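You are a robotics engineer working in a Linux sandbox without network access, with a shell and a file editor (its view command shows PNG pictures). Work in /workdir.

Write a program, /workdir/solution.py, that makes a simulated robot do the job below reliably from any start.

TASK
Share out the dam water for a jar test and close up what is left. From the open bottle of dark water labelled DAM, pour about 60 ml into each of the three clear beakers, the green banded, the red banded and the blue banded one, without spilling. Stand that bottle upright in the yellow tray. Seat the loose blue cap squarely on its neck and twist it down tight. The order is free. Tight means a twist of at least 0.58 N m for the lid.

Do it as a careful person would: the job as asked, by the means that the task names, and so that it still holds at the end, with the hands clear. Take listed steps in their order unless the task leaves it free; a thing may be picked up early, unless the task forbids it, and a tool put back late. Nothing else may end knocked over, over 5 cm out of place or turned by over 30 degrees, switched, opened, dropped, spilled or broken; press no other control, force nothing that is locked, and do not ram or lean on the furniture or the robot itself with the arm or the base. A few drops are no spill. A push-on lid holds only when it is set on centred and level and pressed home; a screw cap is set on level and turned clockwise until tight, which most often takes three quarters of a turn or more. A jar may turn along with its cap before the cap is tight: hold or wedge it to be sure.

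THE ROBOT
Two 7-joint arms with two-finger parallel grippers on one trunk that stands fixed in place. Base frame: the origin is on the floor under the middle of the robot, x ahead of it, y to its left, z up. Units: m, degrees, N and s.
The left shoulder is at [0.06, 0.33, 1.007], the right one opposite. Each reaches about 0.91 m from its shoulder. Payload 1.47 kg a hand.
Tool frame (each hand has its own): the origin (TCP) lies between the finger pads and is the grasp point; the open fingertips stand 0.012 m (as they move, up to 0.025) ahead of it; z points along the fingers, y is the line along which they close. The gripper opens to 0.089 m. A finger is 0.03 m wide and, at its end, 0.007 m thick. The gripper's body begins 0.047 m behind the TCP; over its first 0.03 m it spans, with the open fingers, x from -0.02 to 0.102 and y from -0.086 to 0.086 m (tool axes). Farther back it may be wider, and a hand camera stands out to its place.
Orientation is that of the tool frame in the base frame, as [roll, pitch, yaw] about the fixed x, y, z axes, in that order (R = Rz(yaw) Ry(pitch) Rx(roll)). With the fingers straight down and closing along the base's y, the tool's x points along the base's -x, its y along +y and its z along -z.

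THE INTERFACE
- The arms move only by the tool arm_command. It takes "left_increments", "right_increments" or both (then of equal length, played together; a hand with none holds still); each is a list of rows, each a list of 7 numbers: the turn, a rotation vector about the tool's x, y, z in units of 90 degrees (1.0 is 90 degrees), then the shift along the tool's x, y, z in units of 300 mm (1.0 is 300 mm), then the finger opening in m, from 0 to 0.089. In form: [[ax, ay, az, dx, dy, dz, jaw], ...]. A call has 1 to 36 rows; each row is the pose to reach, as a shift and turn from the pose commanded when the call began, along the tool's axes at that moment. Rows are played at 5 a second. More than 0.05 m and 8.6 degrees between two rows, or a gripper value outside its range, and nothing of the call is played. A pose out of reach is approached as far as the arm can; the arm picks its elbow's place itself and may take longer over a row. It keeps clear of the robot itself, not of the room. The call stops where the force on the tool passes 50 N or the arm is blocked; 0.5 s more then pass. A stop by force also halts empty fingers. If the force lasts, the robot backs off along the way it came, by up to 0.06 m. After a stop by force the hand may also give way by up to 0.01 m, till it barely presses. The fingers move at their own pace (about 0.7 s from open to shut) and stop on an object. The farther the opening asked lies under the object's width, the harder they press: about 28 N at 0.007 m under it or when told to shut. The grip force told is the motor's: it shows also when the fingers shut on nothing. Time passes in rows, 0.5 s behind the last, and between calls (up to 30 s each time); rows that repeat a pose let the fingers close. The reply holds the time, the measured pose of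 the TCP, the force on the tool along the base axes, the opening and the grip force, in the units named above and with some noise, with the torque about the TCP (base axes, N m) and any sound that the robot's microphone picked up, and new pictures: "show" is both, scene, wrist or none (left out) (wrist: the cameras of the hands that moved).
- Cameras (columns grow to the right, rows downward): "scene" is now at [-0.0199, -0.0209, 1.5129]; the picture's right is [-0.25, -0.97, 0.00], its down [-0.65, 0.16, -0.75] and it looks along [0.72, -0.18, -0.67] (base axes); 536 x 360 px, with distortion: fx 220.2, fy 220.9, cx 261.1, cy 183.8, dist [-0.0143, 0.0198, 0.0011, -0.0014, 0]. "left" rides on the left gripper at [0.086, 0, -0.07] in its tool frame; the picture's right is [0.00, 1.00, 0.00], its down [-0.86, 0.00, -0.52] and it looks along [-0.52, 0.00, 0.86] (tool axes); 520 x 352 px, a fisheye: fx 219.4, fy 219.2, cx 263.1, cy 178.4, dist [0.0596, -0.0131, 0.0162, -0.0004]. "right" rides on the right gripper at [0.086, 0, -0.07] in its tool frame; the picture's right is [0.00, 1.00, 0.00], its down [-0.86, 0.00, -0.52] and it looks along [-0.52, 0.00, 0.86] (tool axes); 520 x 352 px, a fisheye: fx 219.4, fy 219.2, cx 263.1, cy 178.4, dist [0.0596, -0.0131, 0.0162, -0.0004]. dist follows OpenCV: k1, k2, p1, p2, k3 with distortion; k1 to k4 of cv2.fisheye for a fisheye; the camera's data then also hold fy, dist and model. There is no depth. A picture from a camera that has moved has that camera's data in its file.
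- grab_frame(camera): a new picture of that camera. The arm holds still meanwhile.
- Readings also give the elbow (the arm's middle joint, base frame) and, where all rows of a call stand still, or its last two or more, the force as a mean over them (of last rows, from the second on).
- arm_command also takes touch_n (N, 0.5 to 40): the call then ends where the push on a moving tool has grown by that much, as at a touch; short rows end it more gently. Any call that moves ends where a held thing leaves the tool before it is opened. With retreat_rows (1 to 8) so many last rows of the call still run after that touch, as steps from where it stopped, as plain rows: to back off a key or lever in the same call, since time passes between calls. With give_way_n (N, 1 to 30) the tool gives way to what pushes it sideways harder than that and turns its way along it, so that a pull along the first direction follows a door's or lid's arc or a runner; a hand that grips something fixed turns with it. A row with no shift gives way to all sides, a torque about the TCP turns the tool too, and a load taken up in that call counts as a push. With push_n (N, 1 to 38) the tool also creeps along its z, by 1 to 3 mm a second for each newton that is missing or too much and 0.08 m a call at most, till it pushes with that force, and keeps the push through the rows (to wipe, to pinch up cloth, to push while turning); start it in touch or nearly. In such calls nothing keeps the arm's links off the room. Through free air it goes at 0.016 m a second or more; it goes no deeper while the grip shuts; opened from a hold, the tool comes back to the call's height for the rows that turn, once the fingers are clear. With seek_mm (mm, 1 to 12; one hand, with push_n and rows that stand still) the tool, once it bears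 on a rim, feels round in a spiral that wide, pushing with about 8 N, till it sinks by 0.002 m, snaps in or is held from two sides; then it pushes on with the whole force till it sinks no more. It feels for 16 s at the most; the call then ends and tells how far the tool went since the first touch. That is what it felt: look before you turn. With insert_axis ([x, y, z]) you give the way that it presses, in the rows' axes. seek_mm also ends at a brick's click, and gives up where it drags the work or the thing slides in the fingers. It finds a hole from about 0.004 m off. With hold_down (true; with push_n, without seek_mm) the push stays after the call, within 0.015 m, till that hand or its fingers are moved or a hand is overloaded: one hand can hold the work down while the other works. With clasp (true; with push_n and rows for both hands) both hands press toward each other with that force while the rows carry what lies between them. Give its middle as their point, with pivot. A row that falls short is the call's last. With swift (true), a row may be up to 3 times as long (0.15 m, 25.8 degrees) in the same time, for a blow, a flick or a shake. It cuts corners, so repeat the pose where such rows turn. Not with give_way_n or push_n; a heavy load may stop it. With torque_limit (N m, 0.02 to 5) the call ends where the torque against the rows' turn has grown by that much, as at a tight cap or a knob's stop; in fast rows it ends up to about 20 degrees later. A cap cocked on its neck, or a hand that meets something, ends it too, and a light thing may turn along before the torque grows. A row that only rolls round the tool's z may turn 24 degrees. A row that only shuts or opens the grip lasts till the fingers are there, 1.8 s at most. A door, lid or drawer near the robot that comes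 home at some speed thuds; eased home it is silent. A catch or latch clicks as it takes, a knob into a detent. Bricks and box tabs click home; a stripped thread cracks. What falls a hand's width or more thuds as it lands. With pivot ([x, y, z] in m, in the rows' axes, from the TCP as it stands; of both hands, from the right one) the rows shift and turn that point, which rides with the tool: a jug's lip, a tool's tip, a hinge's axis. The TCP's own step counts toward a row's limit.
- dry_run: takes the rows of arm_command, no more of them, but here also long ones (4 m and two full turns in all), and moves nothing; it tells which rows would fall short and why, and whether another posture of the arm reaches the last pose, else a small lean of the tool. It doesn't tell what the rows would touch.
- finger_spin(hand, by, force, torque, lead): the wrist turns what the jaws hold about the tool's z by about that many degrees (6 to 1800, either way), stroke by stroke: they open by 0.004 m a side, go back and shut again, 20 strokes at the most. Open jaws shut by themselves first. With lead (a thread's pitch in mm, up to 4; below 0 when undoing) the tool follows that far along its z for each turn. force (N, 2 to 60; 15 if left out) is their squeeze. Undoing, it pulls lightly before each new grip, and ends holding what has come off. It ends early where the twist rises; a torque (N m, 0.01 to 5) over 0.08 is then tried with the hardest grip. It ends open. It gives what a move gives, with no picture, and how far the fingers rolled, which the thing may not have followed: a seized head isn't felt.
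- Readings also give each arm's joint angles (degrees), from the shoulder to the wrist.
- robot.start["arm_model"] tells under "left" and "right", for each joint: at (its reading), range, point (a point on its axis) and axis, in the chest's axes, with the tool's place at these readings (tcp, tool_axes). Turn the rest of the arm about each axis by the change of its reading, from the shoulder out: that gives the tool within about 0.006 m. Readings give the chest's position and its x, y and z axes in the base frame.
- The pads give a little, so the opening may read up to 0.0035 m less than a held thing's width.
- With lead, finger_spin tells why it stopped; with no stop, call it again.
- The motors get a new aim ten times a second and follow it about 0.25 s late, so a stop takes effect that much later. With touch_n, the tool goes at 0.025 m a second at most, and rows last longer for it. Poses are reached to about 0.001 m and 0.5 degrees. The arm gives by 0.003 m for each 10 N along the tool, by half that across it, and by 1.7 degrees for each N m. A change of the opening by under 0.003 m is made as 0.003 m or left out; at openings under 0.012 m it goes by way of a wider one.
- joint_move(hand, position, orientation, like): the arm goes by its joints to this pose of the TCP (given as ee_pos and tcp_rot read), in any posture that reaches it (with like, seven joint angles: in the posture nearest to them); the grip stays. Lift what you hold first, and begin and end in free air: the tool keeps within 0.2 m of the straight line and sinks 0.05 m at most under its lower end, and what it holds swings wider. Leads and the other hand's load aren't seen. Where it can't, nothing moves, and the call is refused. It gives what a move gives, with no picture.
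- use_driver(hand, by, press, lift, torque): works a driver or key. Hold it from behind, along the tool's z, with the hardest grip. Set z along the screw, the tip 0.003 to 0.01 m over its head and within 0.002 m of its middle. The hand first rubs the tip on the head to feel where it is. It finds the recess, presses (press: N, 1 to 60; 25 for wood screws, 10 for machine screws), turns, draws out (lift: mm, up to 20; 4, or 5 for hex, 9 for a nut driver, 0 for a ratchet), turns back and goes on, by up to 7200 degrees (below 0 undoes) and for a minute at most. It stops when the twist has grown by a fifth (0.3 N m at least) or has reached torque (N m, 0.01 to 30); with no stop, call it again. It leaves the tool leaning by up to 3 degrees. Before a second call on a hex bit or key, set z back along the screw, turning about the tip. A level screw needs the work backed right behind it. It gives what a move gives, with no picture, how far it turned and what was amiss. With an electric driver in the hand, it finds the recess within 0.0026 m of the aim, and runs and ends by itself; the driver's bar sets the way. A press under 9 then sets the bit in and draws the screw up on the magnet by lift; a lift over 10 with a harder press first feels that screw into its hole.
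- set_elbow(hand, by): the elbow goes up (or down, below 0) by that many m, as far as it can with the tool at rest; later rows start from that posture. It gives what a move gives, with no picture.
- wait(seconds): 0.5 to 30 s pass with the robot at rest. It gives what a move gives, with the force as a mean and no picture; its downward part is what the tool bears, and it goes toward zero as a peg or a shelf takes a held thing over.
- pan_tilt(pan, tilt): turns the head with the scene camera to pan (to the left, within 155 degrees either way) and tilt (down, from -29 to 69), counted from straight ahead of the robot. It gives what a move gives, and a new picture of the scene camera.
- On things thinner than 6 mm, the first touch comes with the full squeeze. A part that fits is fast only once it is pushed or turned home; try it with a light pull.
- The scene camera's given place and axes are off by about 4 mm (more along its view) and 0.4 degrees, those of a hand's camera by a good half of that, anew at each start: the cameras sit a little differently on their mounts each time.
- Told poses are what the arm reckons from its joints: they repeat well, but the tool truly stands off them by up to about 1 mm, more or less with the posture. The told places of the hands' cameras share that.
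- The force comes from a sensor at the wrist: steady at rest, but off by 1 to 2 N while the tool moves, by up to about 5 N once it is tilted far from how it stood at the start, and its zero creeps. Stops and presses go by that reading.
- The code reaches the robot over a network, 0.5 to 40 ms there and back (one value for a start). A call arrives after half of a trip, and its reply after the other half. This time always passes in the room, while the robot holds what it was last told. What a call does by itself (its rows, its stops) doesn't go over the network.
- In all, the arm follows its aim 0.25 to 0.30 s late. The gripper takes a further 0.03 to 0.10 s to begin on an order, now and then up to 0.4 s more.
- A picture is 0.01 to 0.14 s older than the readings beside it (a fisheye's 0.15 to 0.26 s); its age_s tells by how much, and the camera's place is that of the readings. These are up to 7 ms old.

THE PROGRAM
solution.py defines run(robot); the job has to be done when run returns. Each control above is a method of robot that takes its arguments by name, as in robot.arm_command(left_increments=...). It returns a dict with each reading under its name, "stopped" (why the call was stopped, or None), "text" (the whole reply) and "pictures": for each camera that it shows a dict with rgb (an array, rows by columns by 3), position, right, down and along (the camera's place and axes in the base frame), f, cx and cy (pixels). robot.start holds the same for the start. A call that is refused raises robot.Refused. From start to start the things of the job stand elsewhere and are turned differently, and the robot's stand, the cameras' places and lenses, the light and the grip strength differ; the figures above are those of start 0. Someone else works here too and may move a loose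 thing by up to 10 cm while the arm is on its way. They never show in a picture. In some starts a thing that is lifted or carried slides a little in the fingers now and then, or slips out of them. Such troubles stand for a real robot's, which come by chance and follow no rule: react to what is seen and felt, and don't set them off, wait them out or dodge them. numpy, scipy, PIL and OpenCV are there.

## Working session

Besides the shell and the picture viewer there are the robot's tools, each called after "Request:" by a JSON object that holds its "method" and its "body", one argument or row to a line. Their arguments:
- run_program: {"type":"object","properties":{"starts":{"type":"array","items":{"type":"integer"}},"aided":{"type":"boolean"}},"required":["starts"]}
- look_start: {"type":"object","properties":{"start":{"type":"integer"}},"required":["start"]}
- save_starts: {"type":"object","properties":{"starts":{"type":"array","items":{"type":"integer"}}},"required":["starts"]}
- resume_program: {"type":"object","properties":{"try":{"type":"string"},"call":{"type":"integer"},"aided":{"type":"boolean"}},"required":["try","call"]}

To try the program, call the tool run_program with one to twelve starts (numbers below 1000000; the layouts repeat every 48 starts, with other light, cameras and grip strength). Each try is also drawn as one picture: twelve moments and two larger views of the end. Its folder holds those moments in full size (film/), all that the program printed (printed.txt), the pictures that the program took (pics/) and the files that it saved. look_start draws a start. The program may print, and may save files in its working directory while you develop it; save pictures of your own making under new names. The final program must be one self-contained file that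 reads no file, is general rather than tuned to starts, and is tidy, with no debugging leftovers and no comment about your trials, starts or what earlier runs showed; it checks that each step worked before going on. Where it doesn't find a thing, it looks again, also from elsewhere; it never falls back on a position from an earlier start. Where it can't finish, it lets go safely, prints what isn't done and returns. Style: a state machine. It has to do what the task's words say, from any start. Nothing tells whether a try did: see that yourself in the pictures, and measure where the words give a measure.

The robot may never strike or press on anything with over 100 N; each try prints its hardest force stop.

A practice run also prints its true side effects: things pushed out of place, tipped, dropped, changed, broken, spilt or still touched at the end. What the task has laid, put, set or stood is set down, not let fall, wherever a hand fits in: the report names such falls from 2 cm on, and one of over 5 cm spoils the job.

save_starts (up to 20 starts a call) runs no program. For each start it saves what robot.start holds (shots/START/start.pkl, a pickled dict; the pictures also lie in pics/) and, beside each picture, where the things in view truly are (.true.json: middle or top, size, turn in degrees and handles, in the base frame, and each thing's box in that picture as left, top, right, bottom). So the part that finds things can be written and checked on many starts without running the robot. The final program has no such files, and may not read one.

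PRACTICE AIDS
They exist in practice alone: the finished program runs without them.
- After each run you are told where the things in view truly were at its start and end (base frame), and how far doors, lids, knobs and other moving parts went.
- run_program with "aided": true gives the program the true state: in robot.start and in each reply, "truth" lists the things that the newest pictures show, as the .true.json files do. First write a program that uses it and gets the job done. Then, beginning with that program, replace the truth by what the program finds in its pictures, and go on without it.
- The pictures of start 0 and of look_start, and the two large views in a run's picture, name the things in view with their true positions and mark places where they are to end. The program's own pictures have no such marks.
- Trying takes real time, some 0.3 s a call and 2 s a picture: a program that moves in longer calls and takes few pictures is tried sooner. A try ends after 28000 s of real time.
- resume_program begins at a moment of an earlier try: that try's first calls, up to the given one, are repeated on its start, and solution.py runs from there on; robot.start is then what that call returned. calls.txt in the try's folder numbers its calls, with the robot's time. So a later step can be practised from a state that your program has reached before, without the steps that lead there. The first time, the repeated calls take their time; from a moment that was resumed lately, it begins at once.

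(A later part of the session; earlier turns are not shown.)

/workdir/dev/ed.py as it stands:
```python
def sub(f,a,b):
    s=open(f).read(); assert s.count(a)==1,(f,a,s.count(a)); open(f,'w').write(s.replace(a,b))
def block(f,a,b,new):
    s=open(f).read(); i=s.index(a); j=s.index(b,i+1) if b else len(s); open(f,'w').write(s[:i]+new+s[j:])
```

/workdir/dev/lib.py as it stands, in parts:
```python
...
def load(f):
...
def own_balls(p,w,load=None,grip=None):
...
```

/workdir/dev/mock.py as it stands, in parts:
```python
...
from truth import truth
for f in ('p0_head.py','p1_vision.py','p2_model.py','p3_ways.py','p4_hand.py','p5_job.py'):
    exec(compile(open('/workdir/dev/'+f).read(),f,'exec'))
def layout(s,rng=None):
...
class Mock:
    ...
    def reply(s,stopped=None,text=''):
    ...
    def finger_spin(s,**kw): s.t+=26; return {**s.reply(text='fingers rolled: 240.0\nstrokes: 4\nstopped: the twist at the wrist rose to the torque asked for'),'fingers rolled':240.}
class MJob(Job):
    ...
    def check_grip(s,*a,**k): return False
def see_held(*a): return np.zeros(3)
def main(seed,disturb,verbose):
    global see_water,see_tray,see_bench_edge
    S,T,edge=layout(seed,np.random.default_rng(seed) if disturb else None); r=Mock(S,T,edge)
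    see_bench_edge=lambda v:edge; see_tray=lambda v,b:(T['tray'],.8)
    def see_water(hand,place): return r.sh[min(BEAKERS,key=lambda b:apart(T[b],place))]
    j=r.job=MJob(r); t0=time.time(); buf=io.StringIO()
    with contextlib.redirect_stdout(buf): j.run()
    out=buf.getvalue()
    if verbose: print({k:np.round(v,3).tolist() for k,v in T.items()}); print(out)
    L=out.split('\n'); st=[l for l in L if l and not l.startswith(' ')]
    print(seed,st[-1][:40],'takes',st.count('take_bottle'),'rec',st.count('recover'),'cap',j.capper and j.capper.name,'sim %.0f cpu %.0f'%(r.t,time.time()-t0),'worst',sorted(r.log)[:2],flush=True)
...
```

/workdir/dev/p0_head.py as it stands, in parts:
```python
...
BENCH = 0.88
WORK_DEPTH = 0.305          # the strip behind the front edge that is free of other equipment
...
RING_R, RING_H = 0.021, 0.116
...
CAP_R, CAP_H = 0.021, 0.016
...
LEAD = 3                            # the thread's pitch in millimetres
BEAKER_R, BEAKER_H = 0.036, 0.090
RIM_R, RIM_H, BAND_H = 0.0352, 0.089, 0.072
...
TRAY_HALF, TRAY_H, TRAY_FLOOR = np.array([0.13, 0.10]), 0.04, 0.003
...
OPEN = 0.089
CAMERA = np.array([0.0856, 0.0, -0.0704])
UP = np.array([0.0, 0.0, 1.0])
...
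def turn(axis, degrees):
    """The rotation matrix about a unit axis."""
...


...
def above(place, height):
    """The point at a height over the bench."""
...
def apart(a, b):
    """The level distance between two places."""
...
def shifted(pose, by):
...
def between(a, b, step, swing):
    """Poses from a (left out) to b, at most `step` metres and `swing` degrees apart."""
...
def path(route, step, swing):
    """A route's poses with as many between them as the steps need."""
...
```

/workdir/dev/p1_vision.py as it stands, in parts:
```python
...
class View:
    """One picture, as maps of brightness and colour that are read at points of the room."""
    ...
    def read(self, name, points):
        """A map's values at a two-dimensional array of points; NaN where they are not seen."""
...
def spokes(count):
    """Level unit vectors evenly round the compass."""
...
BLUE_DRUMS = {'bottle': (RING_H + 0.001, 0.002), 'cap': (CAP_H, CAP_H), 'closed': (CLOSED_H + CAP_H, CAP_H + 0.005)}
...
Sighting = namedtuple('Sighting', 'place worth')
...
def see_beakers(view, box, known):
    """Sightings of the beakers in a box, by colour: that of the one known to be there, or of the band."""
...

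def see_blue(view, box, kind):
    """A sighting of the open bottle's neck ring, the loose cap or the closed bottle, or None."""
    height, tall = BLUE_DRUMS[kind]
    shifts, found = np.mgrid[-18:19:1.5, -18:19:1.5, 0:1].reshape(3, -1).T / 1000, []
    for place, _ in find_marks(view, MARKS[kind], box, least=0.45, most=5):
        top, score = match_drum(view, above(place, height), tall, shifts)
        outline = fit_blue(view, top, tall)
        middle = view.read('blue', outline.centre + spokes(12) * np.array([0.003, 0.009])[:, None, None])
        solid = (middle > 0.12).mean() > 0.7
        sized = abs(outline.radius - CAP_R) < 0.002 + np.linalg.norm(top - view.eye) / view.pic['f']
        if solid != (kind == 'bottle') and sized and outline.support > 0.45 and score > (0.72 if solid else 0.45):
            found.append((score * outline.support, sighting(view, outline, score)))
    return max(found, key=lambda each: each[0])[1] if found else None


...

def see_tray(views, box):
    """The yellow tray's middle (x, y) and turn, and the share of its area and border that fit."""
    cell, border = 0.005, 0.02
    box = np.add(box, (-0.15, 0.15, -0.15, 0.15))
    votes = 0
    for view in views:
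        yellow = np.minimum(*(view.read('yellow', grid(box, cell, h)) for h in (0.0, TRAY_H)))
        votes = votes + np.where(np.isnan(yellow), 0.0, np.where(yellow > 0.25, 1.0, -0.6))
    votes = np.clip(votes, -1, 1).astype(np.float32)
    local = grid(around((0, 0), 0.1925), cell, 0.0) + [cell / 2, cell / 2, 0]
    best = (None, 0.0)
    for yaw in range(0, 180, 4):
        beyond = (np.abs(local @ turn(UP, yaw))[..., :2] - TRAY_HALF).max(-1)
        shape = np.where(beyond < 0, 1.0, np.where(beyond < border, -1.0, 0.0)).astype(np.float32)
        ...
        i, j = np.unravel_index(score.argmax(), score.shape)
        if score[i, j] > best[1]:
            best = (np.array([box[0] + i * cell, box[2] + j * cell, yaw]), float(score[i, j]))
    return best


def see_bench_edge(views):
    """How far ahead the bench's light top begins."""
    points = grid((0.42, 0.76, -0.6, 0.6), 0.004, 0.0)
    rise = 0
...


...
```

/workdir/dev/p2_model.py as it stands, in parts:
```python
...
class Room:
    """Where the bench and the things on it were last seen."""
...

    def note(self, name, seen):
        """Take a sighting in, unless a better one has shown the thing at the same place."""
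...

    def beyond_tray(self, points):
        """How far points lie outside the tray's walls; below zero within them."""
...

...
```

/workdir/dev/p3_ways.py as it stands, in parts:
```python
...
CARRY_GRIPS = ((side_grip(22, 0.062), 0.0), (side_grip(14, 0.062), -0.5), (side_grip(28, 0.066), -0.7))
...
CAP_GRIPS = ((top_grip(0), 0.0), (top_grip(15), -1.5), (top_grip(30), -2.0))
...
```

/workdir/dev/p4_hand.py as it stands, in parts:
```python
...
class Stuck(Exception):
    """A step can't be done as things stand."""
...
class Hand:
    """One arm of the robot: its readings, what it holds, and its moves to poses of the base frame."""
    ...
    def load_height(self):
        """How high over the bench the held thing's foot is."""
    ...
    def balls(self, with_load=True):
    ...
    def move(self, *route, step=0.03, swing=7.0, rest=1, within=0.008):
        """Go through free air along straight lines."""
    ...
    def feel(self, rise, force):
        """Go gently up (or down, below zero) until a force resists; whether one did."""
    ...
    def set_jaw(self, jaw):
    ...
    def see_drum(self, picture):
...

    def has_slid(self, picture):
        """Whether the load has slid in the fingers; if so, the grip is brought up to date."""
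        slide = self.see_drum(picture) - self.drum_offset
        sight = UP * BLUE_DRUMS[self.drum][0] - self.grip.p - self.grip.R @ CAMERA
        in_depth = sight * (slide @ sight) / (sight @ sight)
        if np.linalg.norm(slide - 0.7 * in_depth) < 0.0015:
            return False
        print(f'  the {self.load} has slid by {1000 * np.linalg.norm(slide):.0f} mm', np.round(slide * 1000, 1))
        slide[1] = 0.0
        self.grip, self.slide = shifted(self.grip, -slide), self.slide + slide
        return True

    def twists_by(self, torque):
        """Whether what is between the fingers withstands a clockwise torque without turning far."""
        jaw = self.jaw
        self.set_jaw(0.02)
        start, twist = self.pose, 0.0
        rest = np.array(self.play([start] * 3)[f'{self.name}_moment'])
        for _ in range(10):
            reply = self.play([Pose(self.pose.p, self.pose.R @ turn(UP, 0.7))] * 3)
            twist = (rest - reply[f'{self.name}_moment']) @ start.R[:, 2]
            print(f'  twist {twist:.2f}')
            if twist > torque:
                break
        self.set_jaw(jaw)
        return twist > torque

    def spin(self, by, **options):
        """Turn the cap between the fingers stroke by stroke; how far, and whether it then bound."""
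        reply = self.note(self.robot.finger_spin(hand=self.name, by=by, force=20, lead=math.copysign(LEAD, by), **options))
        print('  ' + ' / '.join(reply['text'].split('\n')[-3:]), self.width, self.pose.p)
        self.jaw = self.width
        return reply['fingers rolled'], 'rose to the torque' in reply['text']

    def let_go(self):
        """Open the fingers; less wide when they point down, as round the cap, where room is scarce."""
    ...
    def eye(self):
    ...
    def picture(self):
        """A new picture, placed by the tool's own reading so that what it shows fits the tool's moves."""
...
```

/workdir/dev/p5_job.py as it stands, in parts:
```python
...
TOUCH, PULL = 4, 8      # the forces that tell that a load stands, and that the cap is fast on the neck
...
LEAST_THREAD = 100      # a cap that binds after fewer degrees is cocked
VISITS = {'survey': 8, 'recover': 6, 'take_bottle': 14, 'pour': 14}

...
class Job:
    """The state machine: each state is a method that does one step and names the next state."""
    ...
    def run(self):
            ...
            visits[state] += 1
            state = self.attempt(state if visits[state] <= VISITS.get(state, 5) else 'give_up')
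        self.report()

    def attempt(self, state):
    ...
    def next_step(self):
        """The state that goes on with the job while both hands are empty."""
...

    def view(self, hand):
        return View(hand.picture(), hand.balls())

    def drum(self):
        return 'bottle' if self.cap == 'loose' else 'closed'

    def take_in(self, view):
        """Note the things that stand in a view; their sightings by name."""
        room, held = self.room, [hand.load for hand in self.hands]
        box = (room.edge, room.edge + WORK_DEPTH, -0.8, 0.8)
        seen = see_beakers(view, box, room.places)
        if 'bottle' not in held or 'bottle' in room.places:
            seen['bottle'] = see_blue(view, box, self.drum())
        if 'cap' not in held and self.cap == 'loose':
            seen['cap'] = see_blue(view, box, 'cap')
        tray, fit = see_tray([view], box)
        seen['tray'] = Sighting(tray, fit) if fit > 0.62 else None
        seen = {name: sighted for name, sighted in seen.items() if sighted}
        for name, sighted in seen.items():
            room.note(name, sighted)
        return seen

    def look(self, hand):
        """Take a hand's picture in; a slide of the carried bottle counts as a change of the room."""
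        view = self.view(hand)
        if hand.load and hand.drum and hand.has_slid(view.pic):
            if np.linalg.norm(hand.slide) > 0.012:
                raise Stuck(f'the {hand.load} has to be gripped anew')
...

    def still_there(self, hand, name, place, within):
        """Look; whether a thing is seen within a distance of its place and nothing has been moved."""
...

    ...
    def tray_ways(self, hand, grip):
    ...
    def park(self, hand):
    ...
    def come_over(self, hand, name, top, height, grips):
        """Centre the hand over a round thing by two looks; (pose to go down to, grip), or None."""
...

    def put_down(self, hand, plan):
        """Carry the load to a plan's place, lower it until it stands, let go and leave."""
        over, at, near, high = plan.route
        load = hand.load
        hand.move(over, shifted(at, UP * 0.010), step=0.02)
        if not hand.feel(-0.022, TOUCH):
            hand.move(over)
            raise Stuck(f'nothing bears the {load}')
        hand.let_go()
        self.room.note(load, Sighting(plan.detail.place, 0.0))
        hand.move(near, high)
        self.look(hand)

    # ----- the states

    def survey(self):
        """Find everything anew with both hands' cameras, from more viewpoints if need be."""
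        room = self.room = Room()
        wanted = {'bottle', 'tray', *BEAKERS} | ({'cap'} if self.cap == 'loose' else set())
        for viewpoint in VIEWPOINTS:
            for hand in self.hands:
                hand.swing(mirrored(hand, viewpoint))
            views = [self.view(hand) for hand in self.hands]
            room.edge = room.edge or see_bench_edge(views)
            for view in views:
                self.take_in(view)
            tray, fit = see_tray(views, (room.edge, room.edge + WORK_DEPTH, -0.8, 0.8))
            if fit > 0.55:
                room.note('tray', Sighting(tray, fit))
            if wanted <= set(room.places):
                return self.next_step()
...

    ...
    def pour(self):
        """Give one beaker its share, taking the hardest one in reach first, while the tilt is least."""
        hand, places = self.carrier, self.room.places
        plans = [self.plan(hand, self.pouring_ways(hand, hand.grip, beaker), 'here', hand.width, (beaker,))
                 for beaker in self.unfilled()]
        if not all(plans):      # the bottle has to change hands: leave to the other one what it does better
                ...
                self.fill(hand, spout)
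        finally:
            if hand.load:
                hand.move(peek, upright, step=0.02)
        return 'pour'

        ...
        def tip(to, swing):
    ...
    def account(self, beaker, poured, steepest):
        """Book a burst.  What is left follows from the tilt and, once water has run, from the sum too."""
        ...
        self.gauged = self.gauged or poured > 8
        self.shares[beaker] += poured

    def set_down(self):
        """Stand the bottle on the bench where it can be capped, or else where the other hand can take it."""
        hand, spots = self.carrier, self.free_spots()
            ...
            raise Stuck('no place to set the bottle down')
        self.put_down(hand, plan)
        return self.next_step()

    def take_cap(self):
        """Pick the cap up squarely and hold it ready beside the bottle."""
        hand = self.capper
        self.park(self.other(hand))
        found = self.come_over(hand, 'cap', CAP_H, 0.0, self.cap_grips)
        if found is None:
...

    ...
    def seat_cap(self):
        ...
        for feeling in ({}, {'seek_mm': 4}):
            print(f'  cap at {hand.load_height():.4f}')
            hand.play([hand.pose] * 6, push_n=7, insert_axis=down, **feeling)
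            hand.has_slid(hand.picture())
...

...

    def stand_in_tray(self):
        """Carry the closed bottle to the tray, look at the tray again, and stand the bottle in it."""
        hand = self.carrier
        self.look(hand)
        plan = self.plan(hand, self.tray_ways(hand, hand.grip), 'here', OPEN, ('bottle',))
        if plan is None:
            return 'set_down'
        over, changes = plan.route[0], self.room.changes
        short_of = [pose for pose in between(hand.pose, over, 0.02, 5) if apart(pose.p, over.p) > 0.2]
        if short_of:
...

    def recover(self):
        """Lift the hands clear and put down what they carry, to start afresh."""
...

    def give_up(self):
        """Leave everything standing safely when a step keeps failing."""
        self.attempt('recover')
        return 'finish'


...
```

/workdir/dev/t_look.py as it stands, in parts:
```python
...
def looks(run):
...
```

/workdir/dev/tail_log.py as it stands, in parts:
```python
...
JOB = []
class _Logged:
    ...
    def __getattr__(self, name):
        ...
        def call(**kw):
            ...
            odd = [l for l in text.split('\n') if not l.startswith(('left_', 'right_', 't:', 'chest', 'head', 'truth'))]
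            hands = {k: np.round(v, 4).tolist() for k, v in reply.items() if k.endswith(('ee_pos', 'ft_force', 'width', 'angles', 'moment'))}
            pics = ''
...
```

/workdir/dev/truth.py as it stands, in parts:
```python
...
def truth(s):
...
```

View /tmp/m.png

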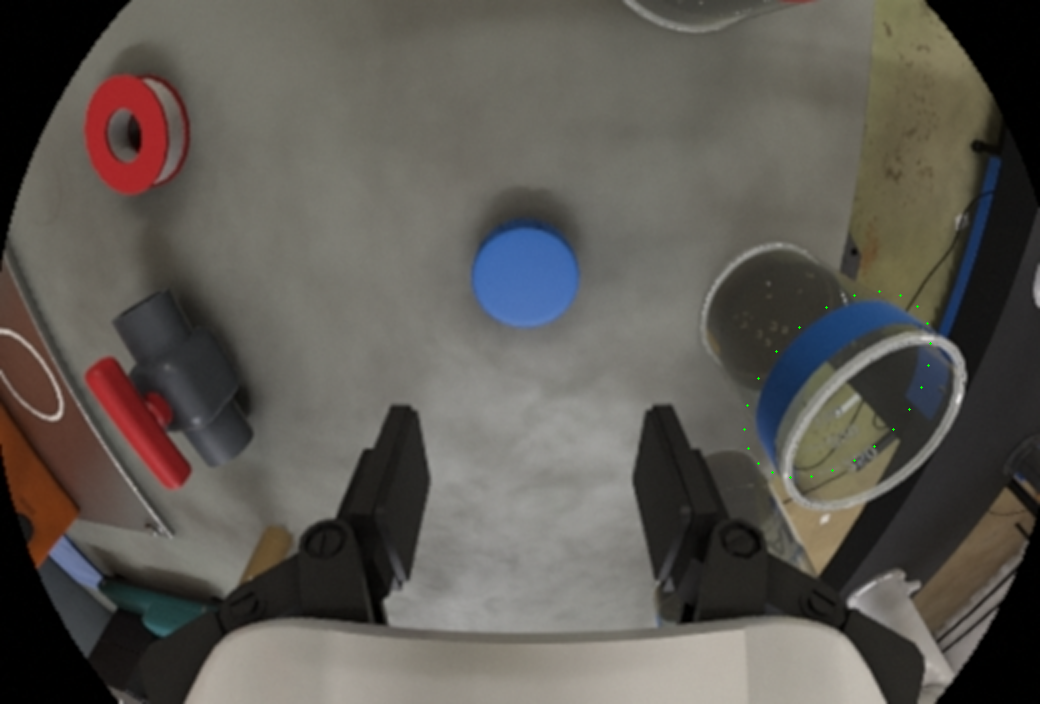

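```bash
cd /workdir/dev; cat > /tmp/e.py <<'EOF'
import sys; sys.path.insert(0,'/workdir/dev')
from ed import *
sub('p1_vision.py','''def see_blue(view, box, kind):
''','''def is_band(view, ring, beaker):
    """Whether what looks like the neck ring is the band of the beaker at a place, seen from close by."""
    scale = (view.eye[2] - BENCH - BAND_H) / (view.eye[2] - ring.centre[2])
    return scale * CAP_R > 0.75 * BEAKER_R and apart(view.eye + (ring.centre - view.eye) * scale, beaker) < BEAKER_R


def see_blue(view, box, kind, known):
''')
sub('p1_vision.py','''        middle = view.read('blue', outline''','''        if kind == 'bottle' and 'blue' in known and is_band(view, outline, known['blue']):
            continue
        middle = view.read('blue', outline''')
block('p5_job.py','    def take_in(self, view):','    def look(self','''    def take_in(self, view):
        """Note the things that stand in a view; their sightings by name."""
        room, seen = self.room, {}

        def note(name, sighted):
            if sighted:
                seen[name] = sighted
                room.note(name, sighted)

        for colour, sighted in see_beakers(view, room.strip(), room.places).items():
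            note(colour, sighted)
        if 'bottle' in room.places or all(hand.load != 'bottle' for hand in self.hands):
            note('bottle', see_blue(view, room.strip(), self.drum(), room.places))
        if self.cap == 'loose' and all(hand.load != 'cap' for hand in self.hands):
            note('cap', see_blue(view, room.strip(), 'cap', room.places))
        note('tray', see_tray([view], room.strip(), 0.62))
        return seen

''')
sub('p5_job.py','''            tray, fit = see_tray(views, (room.edge, room.edge + WORK_DEPTH, -0.8, 0.8))
            if fit > 0.55:
                room.note('tray', Sighting(tray, fit))
''','''            tray = see_tray(views, room.strip(), 0.55)
            if tray:
                room.note('tray', tray)
''')
sub('p1_vision.py','''def see_tray(views, box):
    """The yellow tray's middle (x, y) and turn, and the share of its area and border that fit."""''','''def see_tray(views, box, least):
    """A sighting of the yellow tray's middle (x, y) and turn, if enough of its area and border fit."""''')
sub('p1_vision.py','''    best = (None, 0.0)
''','''    best = Sighting(None, least)
''')
sub('p1_vision.py','''        if score[i, j] > best[1]:
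            best = (np.array([box[0] + i * cell, box[2] + j * cell, yaw]), float(score[i, j]))
    return best
''','''        if score[i, j] > best.worth:
            best = Sighting(np.array([box[0] + i * cell, box[2] + j * cell, yaw]), float(score[i, j]))
    return best if best.worth > least else None
''')
sub('p2_model.py','''    def note(self, name, seen):''','''    def strip(self):
        """The box of the bench in which the things of the job stand."""
        return self.edge, self.edge + WORK_DEPTH, -0.8, 0.8

    def note(self, name, seen):''')
sub('mock.py',"see_tray=lambda v,b:(T['tray'],.8)","see_tray=lambda v,b,l:Sighting(T['tray'],.8)")
EOF
python3 /tmp/e.py
cat > t_false.py <<'EOF'
"""all logged looks: sightings far from where things can have been"""
from lib import *
from t_look import looks
for run in sys.argv[1:]:
    s=int(run.split('start')[-1].rstrip('/')); E=json.load(open('edges.json'))[str(s%48)]; edge=E['edge']; box=(edge,edge+WORK_DEPTH,-.8,.8)
    known={k:np.array(v) for k,v in truth(s%48).items()}; known['cap']=np.array(E['cap']); LK=looks(run)
    spots=[known['bottle']]; L=open(run+'/log.txt').read().split('\n'); closed=10**9
    for a,b in zip(L,L[1:]):
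        if 'let_go<put_down' in a: d=eval(b); spots+=[np.array(d[h+'_ee_pos'][:2]) for h in('left','right')]
        if 'let_go<seat_cap' in a: closed=min(closed,int(a.split()[0]))
    err={}
    for n,f,st,last in LK:
        if 'view' not in st or 'fill' in st: continue
        h='left' if 'left' in f[-9:] else 'right'; p=load(f); w=last[h+'_width']; v=View(p,own_balls(p,w,'cap' if w<.05 else 'bottle' if w<.06 else None,CAP_GRIPS[0][0] if w<.05 else CARRY_GRIPS[0][0]))
        seen=see_beakers(v,box,known); seen['tray']=see_tray([v],box,.62)
        if not .05<w<.06: seen['bottle']=see_blue(v,box,'closed' if n>closed else 'bottle',known)
        if n<closed and min(last['left_width'],last['right_width'])>.05: seen['cap']=see_blue(v,box,'cap',known)
        for k,x in seen.items():
            if not x: continue
            e=min(apart(x.place,q) for q in (spots if k=='bottle' else [known[k]])); err.setdefault(k,[]).append(e)
            if e>(.025 if k=='tray' else .012): print('  ',n,f[-14:],st[13:50],k,x.place.round(3),'off %.0f worth %.1f'%(e*1e3,x.worth))
    print(run[-12:],{k:(len(e),round(np.median(e)*1e3,1)) for k,e in err.items()},flush=True)
EOF
(python3 t_false.py ../runs/016_start* ../runs/018_start* > /tmp/f1.txt & python3 t_false.py ../runs/017_start* ../runs/019_start* > /tmp/f2.txt; wait); cat /tmp/f1.txt /tmp/f2.txt | sed 's/np.float64//g'
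```

```text
   95 /117_right.png look<plan_approach<grasp_bottle blue [0.619 0.162] off 14 worth 0.6
   98 /120_right.png look<still_there<grasp_bottle bottle [ 0.603 -0.212] off 15 worth 2.4
/016_start13 {'red': (20, (3.9)), 'green': (13, (2.1)), 'blue': (9, (1.7)), 'tray': (8, (6.1)), 'bottle': (21, (5.3)), 'cap': (4, (1.7))}
/016_start41 {'green': (6, (2.5)), 'red': (3, (1.1)), 'blue': (6, (3.1)), 'tray': (4, (3.6)), 'bottle': (14, (3.5)), 'cap': (6, (2.7))}
   3 /004_right.png survey<attempt<run cap [ 0.629 -0.067] off 178 worth 0.8
   4 s/005_left.png survey<attempt<run cap [ 0.633 -0.064] off 181 worth 1.8
   7 /009_right.png look<plan_approach<grasp_bottle cap [ 0.632 -0.065] off 180 worth 1.0
   10 /012_right.png look<still_there<grasp_bottle cap [ 0.632 -0.067] off 178 worth 1.4
   16 /019_right.png look<take_bottle<attempt cap [ 0.632 -0.066] off 179 worth 2.2
   82 s/102_left.png look<plan_approach<come_over cap [ 0.634 -0.066] off 179 worth 3.7
   86 s/106_left.png look<still_there<come_over cap [ 0.633 -0.065] off 180 worth 5.5
   88 s/109_left.png look<still_there<come_over cap [ 0.632 -0.069] off 176 worth 6.0
/016_start43 {'blue': (5, (1.9)), 'green': (13, (2.1)), 'red': (2, (1.7)), 'tray': (13, (5.1)), 'bottle': (16, (4.9)), 'cap': (8, (179.4))}
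   3 /004_right.png survey<attempt<run bottle [0.787 0.291] off 18 worth 0.6
   97 /120_right.png look<plan_approach<grasp_bottle blue [0.62  0.162] off 14 worth 0.8
   97 /120_right.png look<plan_approach<grasp_bottle tray [ 0.735  0.52  88.   ] off 27 worth 0.8
   100 /123_right.png look<still_there<grasp_bottle blue [0.619 0.163] off 15 worth 0.7
   100 /123_right.png look<still_there<grasp_bottle tray [ 0.735  0.52  92.   ] off 27 worth 0.8
   102 /125_right.png grasp_bottle<steady_bottle<attempt bottle [ 0.604 -0.212] off 14 worth 2.3
/018_start13 {'red': (23, (3.4)), 'green': (16, (2.0)), 'bottle': (30, (5.5)), 'blue': (14, (2.1)), 'tray': (9, (6.1)), 'cap': (4, (1.8))}
/018_start39 {'blue': (21, (3.7)), 'red': (15, (3.1)), 'green': (23, (3.5)), 'tray': (16, (8.5)), 'bottle': (15, (2.6)), 'cap': (5, (3.0))}
s/017_start2 {'red': (8, (2.3)), 'blue': (14, (3.0)), 'green': (20, (3.1)), 'bottle': (24, (3.7)), 'cap': (6, (3.9)), 'tray': (17, (12.2))}
   4 s/005_left.png survey<attempt<run green [ 0.752 -0.228] off 13 worth 1.5
   4 s/005_left.png survey<attempt<run red [ 0.775 -0.397] off 19 worth 0.5
   267 s/308_left.png survey<attempt<run green [ 0.753 -0.228] off 13 worth 1.4
   267 s/308_left.png survey<attempt<run red [ 0.777 -0.397] off 19 worth 0.6
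   267 s/308_left.png survey<attempt<run bottle [0.705 0.33 ] off 12 worth 2.7
s/017_start4 {'green': (11, (4.9)), 'red': (9, (4.4)), 'blue': (5, (2.7)), 'tray': (9, (5.8)), 'bottle': (19, (3.1)), 'cap': (5, (2.1))}
   219 s/256_left.png grasp_bottle<grasp_bottle<steady_bott bottle [ 0.649 -0.237] off 13 worth 3.4
   257 s/297_left.png look<plan_approach<grasp_bottle red [ 0.72  -0.523] off 12 worth 0.8
   260 s/300_left.png look<still_there<grasp_bottle red [ 0.719 -0.523] off 12 worth 0.8
   272 s/312_left.png look<stand_in_tray<attempt blue [ 0.821 -0.375] off 13 worth 1.3
   280 /321_right.png survey<attempt<run bottle [0.744 0.147] off 13 worth 1.1
   281 s/322_left.png survey<attempt<run bottle [0.749 0.129] off 12 worth 2.4
s/017_start9 {'green': (18, (5.8)), 'blue': (20, (7.4)), 'red': (10, (8.7)), 'tray': (4, (5.2)), 'bottle': (21, (7.3)), 'cap': (7, (2.5))}
/019_start39 {'red': (15, (2.9)), 'blue': (29, (2.7)), 'green': (21, (3.4)), 'tray': (15, (11.4)), 'bottle': (15, (3.5)), 'cap': (5, (3.2))}
```

```bash
cd /workdir/dev; cat > /tmp/e.py <<'EOF'
import sys; sys.path.insert(0,'/workdir/dev')
from ed import *
block('p2_model.py','    def note(self, name, seen):','    def beyond_tray(','''    def note(self, name, seen):
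        """Take a sighting in, unless a better one has shown the thing at about the same place."""
        off = apart(seen.place, self.places.get(name, seen.place))
        if seen.worth > 0.7 * self.worths.get(name, 0.0) or off > 0.012 + 0.02 / seen.worth:
            self.places[name], self.worths[name] = np.array(seen.place), seen.worth
            self.changes += off > 0.02

''')
block('p1_vision.py','    best = Sighting(None, least)','def see_bench_edge','''    best, place = least, None
    for yaw in range(0, 180, 4):
        beyond = (np.abs(local @ turn(UP, yaw))[..., :2] - TRAY_HALF).max(-1)
        shape = np.where(beyond < 0, 1.0, np.where(beyond < border, -1.0, 0.0)).astype(np.float32)
        score = cv2.filter2D(votes, -1, shape / np.abs(shape).sum(), borderType=cv2.BORDER_CONSTANT)
        i, j = np.unravel_index(score.argmax(), score.shape)
        if score[i, j] > best:
            best, place = float(score[i, j]), np.array([box[0] + i * cell, box[2] + j * cell, yaw])
    if place is None:
        return None
    return Sighting(place, best / min(np.linalg.norm(above(place, 0.0) - view.eye) for view in views))


def is_yellow_round(view, place):
    """Whether what shows of the ground all round a place is yellow."""
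    yellow = view.read('yellow', above(place, TRAY_FLOOR) + spokes(48) * np.array([0.045, 0.055])[:, None, None])
    return (yellow > 0.25).sum() > 0.85 * np.isfinite(yellow).sum()


''')
block('p5_job.py','    def view(self, hand):','    def drum(self):','''    def view(self, hand):
        """A hand's picture; a slide of the carried bottle that it shows counts as a change of the room."""
        view = View(hand.picture(), hand.balls())
        if hand.has_slid(view.pic) and hand.load == 'bottle':
            self.room.changes += 1
        return view

''')
block('p5_job.py','    def look(self, hand):','    def still_there(','''    def look(self, hand):
        return self.take_in(self.view(hand))

''')
block('p4_hand.py','    def has_slid(self','    def twists_by(','''    def has_slid(self, picture):
        """Whether a carried thing has slid in the fingers; if so, the grip is brought up to date."""
        if not (self.load and self.drum):
            return False
        slide = self.see_drum(picture) - self.drum_offset
        sight = UP * BLUE_DRUMS[self.drum][0] - self.grip.p - self.grip.R @ CAMERA
        in_depth = sight * (slide @ sight) / (sight @ sight)
        if np.linalg.norm((slide - 0.7 * in_depth)[::2]) < 0.0015:
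            return False
        slide[1] = 0.0
        print(f'  the {self.load} has slid by {1000 * np.linalg.norm(slide):.0f} mm')
        self.grip, self.slide = shifted(self.grip, -slide), self.slide + slide
        return True

    def check_grip(self):
        if np.linalg.norm(self.slide) > 0.012:
            raise Stuck(f'the {self.load} has slid too far and has to be gripped anew')

''')
sub('p4_hand.py',"""            print(f'  twist {twist:.2f}')
""","")
sub('p4_hand.py',"""        self.set_jaw(jaw)
        return twist > torque""","""        self.set_jaw(jaw)
        print(f'  the cap bears a twist of {twist:.2f} N m')
        return twist > torque""")
sub('p4_hand.py',"""        reply = self.note(self.robot.finger_spin(hand=self.name, by=by, force=20, lead=math.copysign(LEAD, by), **options))
        print('  ' + ' / '.join(reply['text'].split('\\n')[-3:]), self.width, self.pose.p)
        self.jaw = self.width
""","""        reply = self.robot.finger_spin(hand=self.name, by=by, force=20, lead=math.copysign(LEAD, by), **options)
        self.note(reply)
        self.jaw = self.width
""")
sub('p5_job.py',"""            print(f'  cap at {hand.load_height():.4f}')
            hand.play(""","""            hand.play(""")
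sub('p5_job.py',"""            print(f'  cap at {hand.load_height():.4f}')
""","")
sub('p5_job.py',"""        hand = self.capper
        found = self.come_over(hand, 'bottle', RING_H""","""        hand = self.capper
        hand.check_grip()
        found = self.come_over(hand, 'bottle', RING_H""")
sub('p5_job.py',"""        hand, places = self.carrier, self.room.places
        plans = [""","""        hand, places = self.carrier, self.room.places
        hand.check_grip()
        plans = [""")
block('p5_job.py',"                view = self.view(hand)\n                hand.has_slid(view.pic)\n                seen = see_water","        finally:\n            if hand.load:\n                tip(",'''                picture = hand.picture()
                seen = see_water(View(picture, hand.balls()), place)
                self.account(beaker, wanted if seen is None else max(seen - before, 0.0), steepest)
                if hand.has_slid(picture) or seen is None:
                    break
''')
sub('p5_job.py',"""        self.shares[beaker] += poured

""","""        self.shares[beaker] += poured
        print(f'  the {beaker} beaker has {self.shares[beaker]:.0f} ml')

""")
block('p5_job.py','    def put_down(self','    # ----- the states','''    def put_down(self, hand, plan):
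        """Carry the load to a plan's place, lower it until it stands, let go and leave.

        The hand looks shortly before the place and right over it, and gives the plan up (False)
        if things are no longer as it thought.
        """
        over, at, near, high = plan.route
        room, load, place, changes = self.room, hand.load, plan.detail.place, self.room.changes
        on_way = [pose for pose in between(hand.pose, over, 0.02, 5) if apart(pose.p, over.p) > 0.2]
        short_of = on_way[-1] if on_way else hand.pose
        for pose in (short_of, over):
            hand.move(pose, step=0.02)
            view = self.view(hand)
            self.take_in(view)
            if room.changes != changes:
                return False
        if room.beyond_tray(place) < 0 and not is_yellow_round(view, place):
            hand.move(short_of, step=0.02)
            return False
        hand.move(shifted(at, UP * 0.010), step=0.02)
        if not hand.feel(-0.022, TOUCH):
            hand.move(over)
            raise Stuck(f'nothing bears the {load}')
        hand.let_go()
        room.note(load, Sighting(place, 1.0))
        hand.move(near, high)
        self.look(hand)
        return True

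''')
sub('p5_job.py',"""        self.put_down(hand, plan)
        return self.next_step()

    def take_cap""","""        return self.next_step() if self.put_down(hand, plan) else 'set_down'

    def take_cap""")
block('p5_job.py','    def stand_in_tray(self):','    def recover(self):','''    def stand_in_tray(self):
        """Stand the closed bottle in the tray; the survey that follows shows whether it is there."""
        hand = self.carrier
        plan = self.plan(hand, self.tray_ways(hand, hand.grip), 'here', OPEN, ('bottle',))
        if plan is None:
            return 'set_down'
        return 'survey' if self.put_down(hand, plan) else 'stand_in_tray'

''')
sub('p5_job.py',"""                self.put_down(hand, plan)
            self.park(hand)""","""                if not self.put_down(hand, plan):
                    return 'recover'
            self.park(hand)""")
sub('p5_job.py',"""        self.attempt('recover')
        return 'finish'""","""        for _ in range(3):
            if self.attempt('recover') != 'recover':
                break
        return 'finish'""")
sub('p5_job.py',"VISITS = {'survey': 8, 'recover': 6, 'take_bottle': 14, 'pour': 14}","VISITS = {'survey': 10, 'recover': 10, 'take_bottle': 14, 'pour': 20, 'set_down': 10}   # else 6 each")
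sub('p5_job.py',"VISITS.get(state, 5)","VISITS.get(state, 6)")
sub('mock.py',"def see_held(*a): return np.zeros(3)","def see_held(*a): return np.zeros(3)\ndef is_yellow_round(*a): return True\ndef View(pic,balls): return None")
sub('mock.py',"def see_water(hand,place)","def see_water(view,place)")
EOF
python3 /tmp/e.py; python3 mock.py 0 13 6 33
cat > tail_quiet.py <<'EOF'


_print, LINES = print, []


def print(*a):
    LINES.append(' '.join(map(str, a)))
    open('out.txt', 'a').write(LINES[-1] + '\n')


_note = Room.note


def note(self, name, seen):
    before, old = self.changes, self.places.get(name)
    _note(self, name, seen)
    if self.changes != before:
        print(f'  MOVED {name} {1000 * apart(old, seen.place):.0f} w{seen.worth:.1f} call {JOB[0].robot._n}')


Room.note = note
_spin, _play = Hand.spin, Hand.play


def spin(self, by, **k):
    r = _spin(self, by, **k)
    print(f'  spun {r[0]:.0f}')
    return r


def play(self, poses, **k):
    r = _play(self, poses, **k)
    if 'push_n' in k:
        print(f'  {"seek" if "seek_mm" in k else "push"} {self.load_height() * 1000:.0f}')
    return r


Hand.spin, Hand.play = spin, play


def run(robot):
    try:
        Job(robot).run()
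    finally:
        text = '|'.join(l.strip() for l in LINES)
        for a, b in (('the ', ''), (' beaker has', ''), (' ml', ''), ('cap bears a twist of ', ''), (' N m', 'Nm'), ('_bottle', 'B'), ('pour|', '')):
            text = text.replace(a, b)
        _print(text)
EOF
./mkdev.sh tail_log.py tail_quiet.py; sed -i 's/np.round(v, 4).tolist() for k, v in reply.items() if k.endswith((/np.round(v, 4).tolist() for k, v in reply.items() if k.endswith(("tcp_rot", /' tail_log.py;  ./mkdev.sh tail_log.py tail_quiet.py
```

```text
0 Done. takes 2 rec 0 cap right sim 285 cpu 7 worst [(-3.0, 'bottle', 'right'), (-2.1, 'bottle', 'left')]
13 Done. takes 2 rec 0 cap right sim 313 cpu 8 worst [(-7.7, 'bottle', 'left'), (-2.7, 'cap', 'left')]
6 Done. takes 3 rec 0 cap right sim 302 cpu 9 worst [(-4.4, 'bottle', 'right'), (-3.2, 'bottle', 'left')]
33 Done. takes 3 rec 0 cap left sim 311 cpu 9 worst [(-2.5, 'bottle', 'right'), (-2.0, 'bottle', 'left')]
1628 /workdir/solution.py
1628 /workdir/solution.py
```

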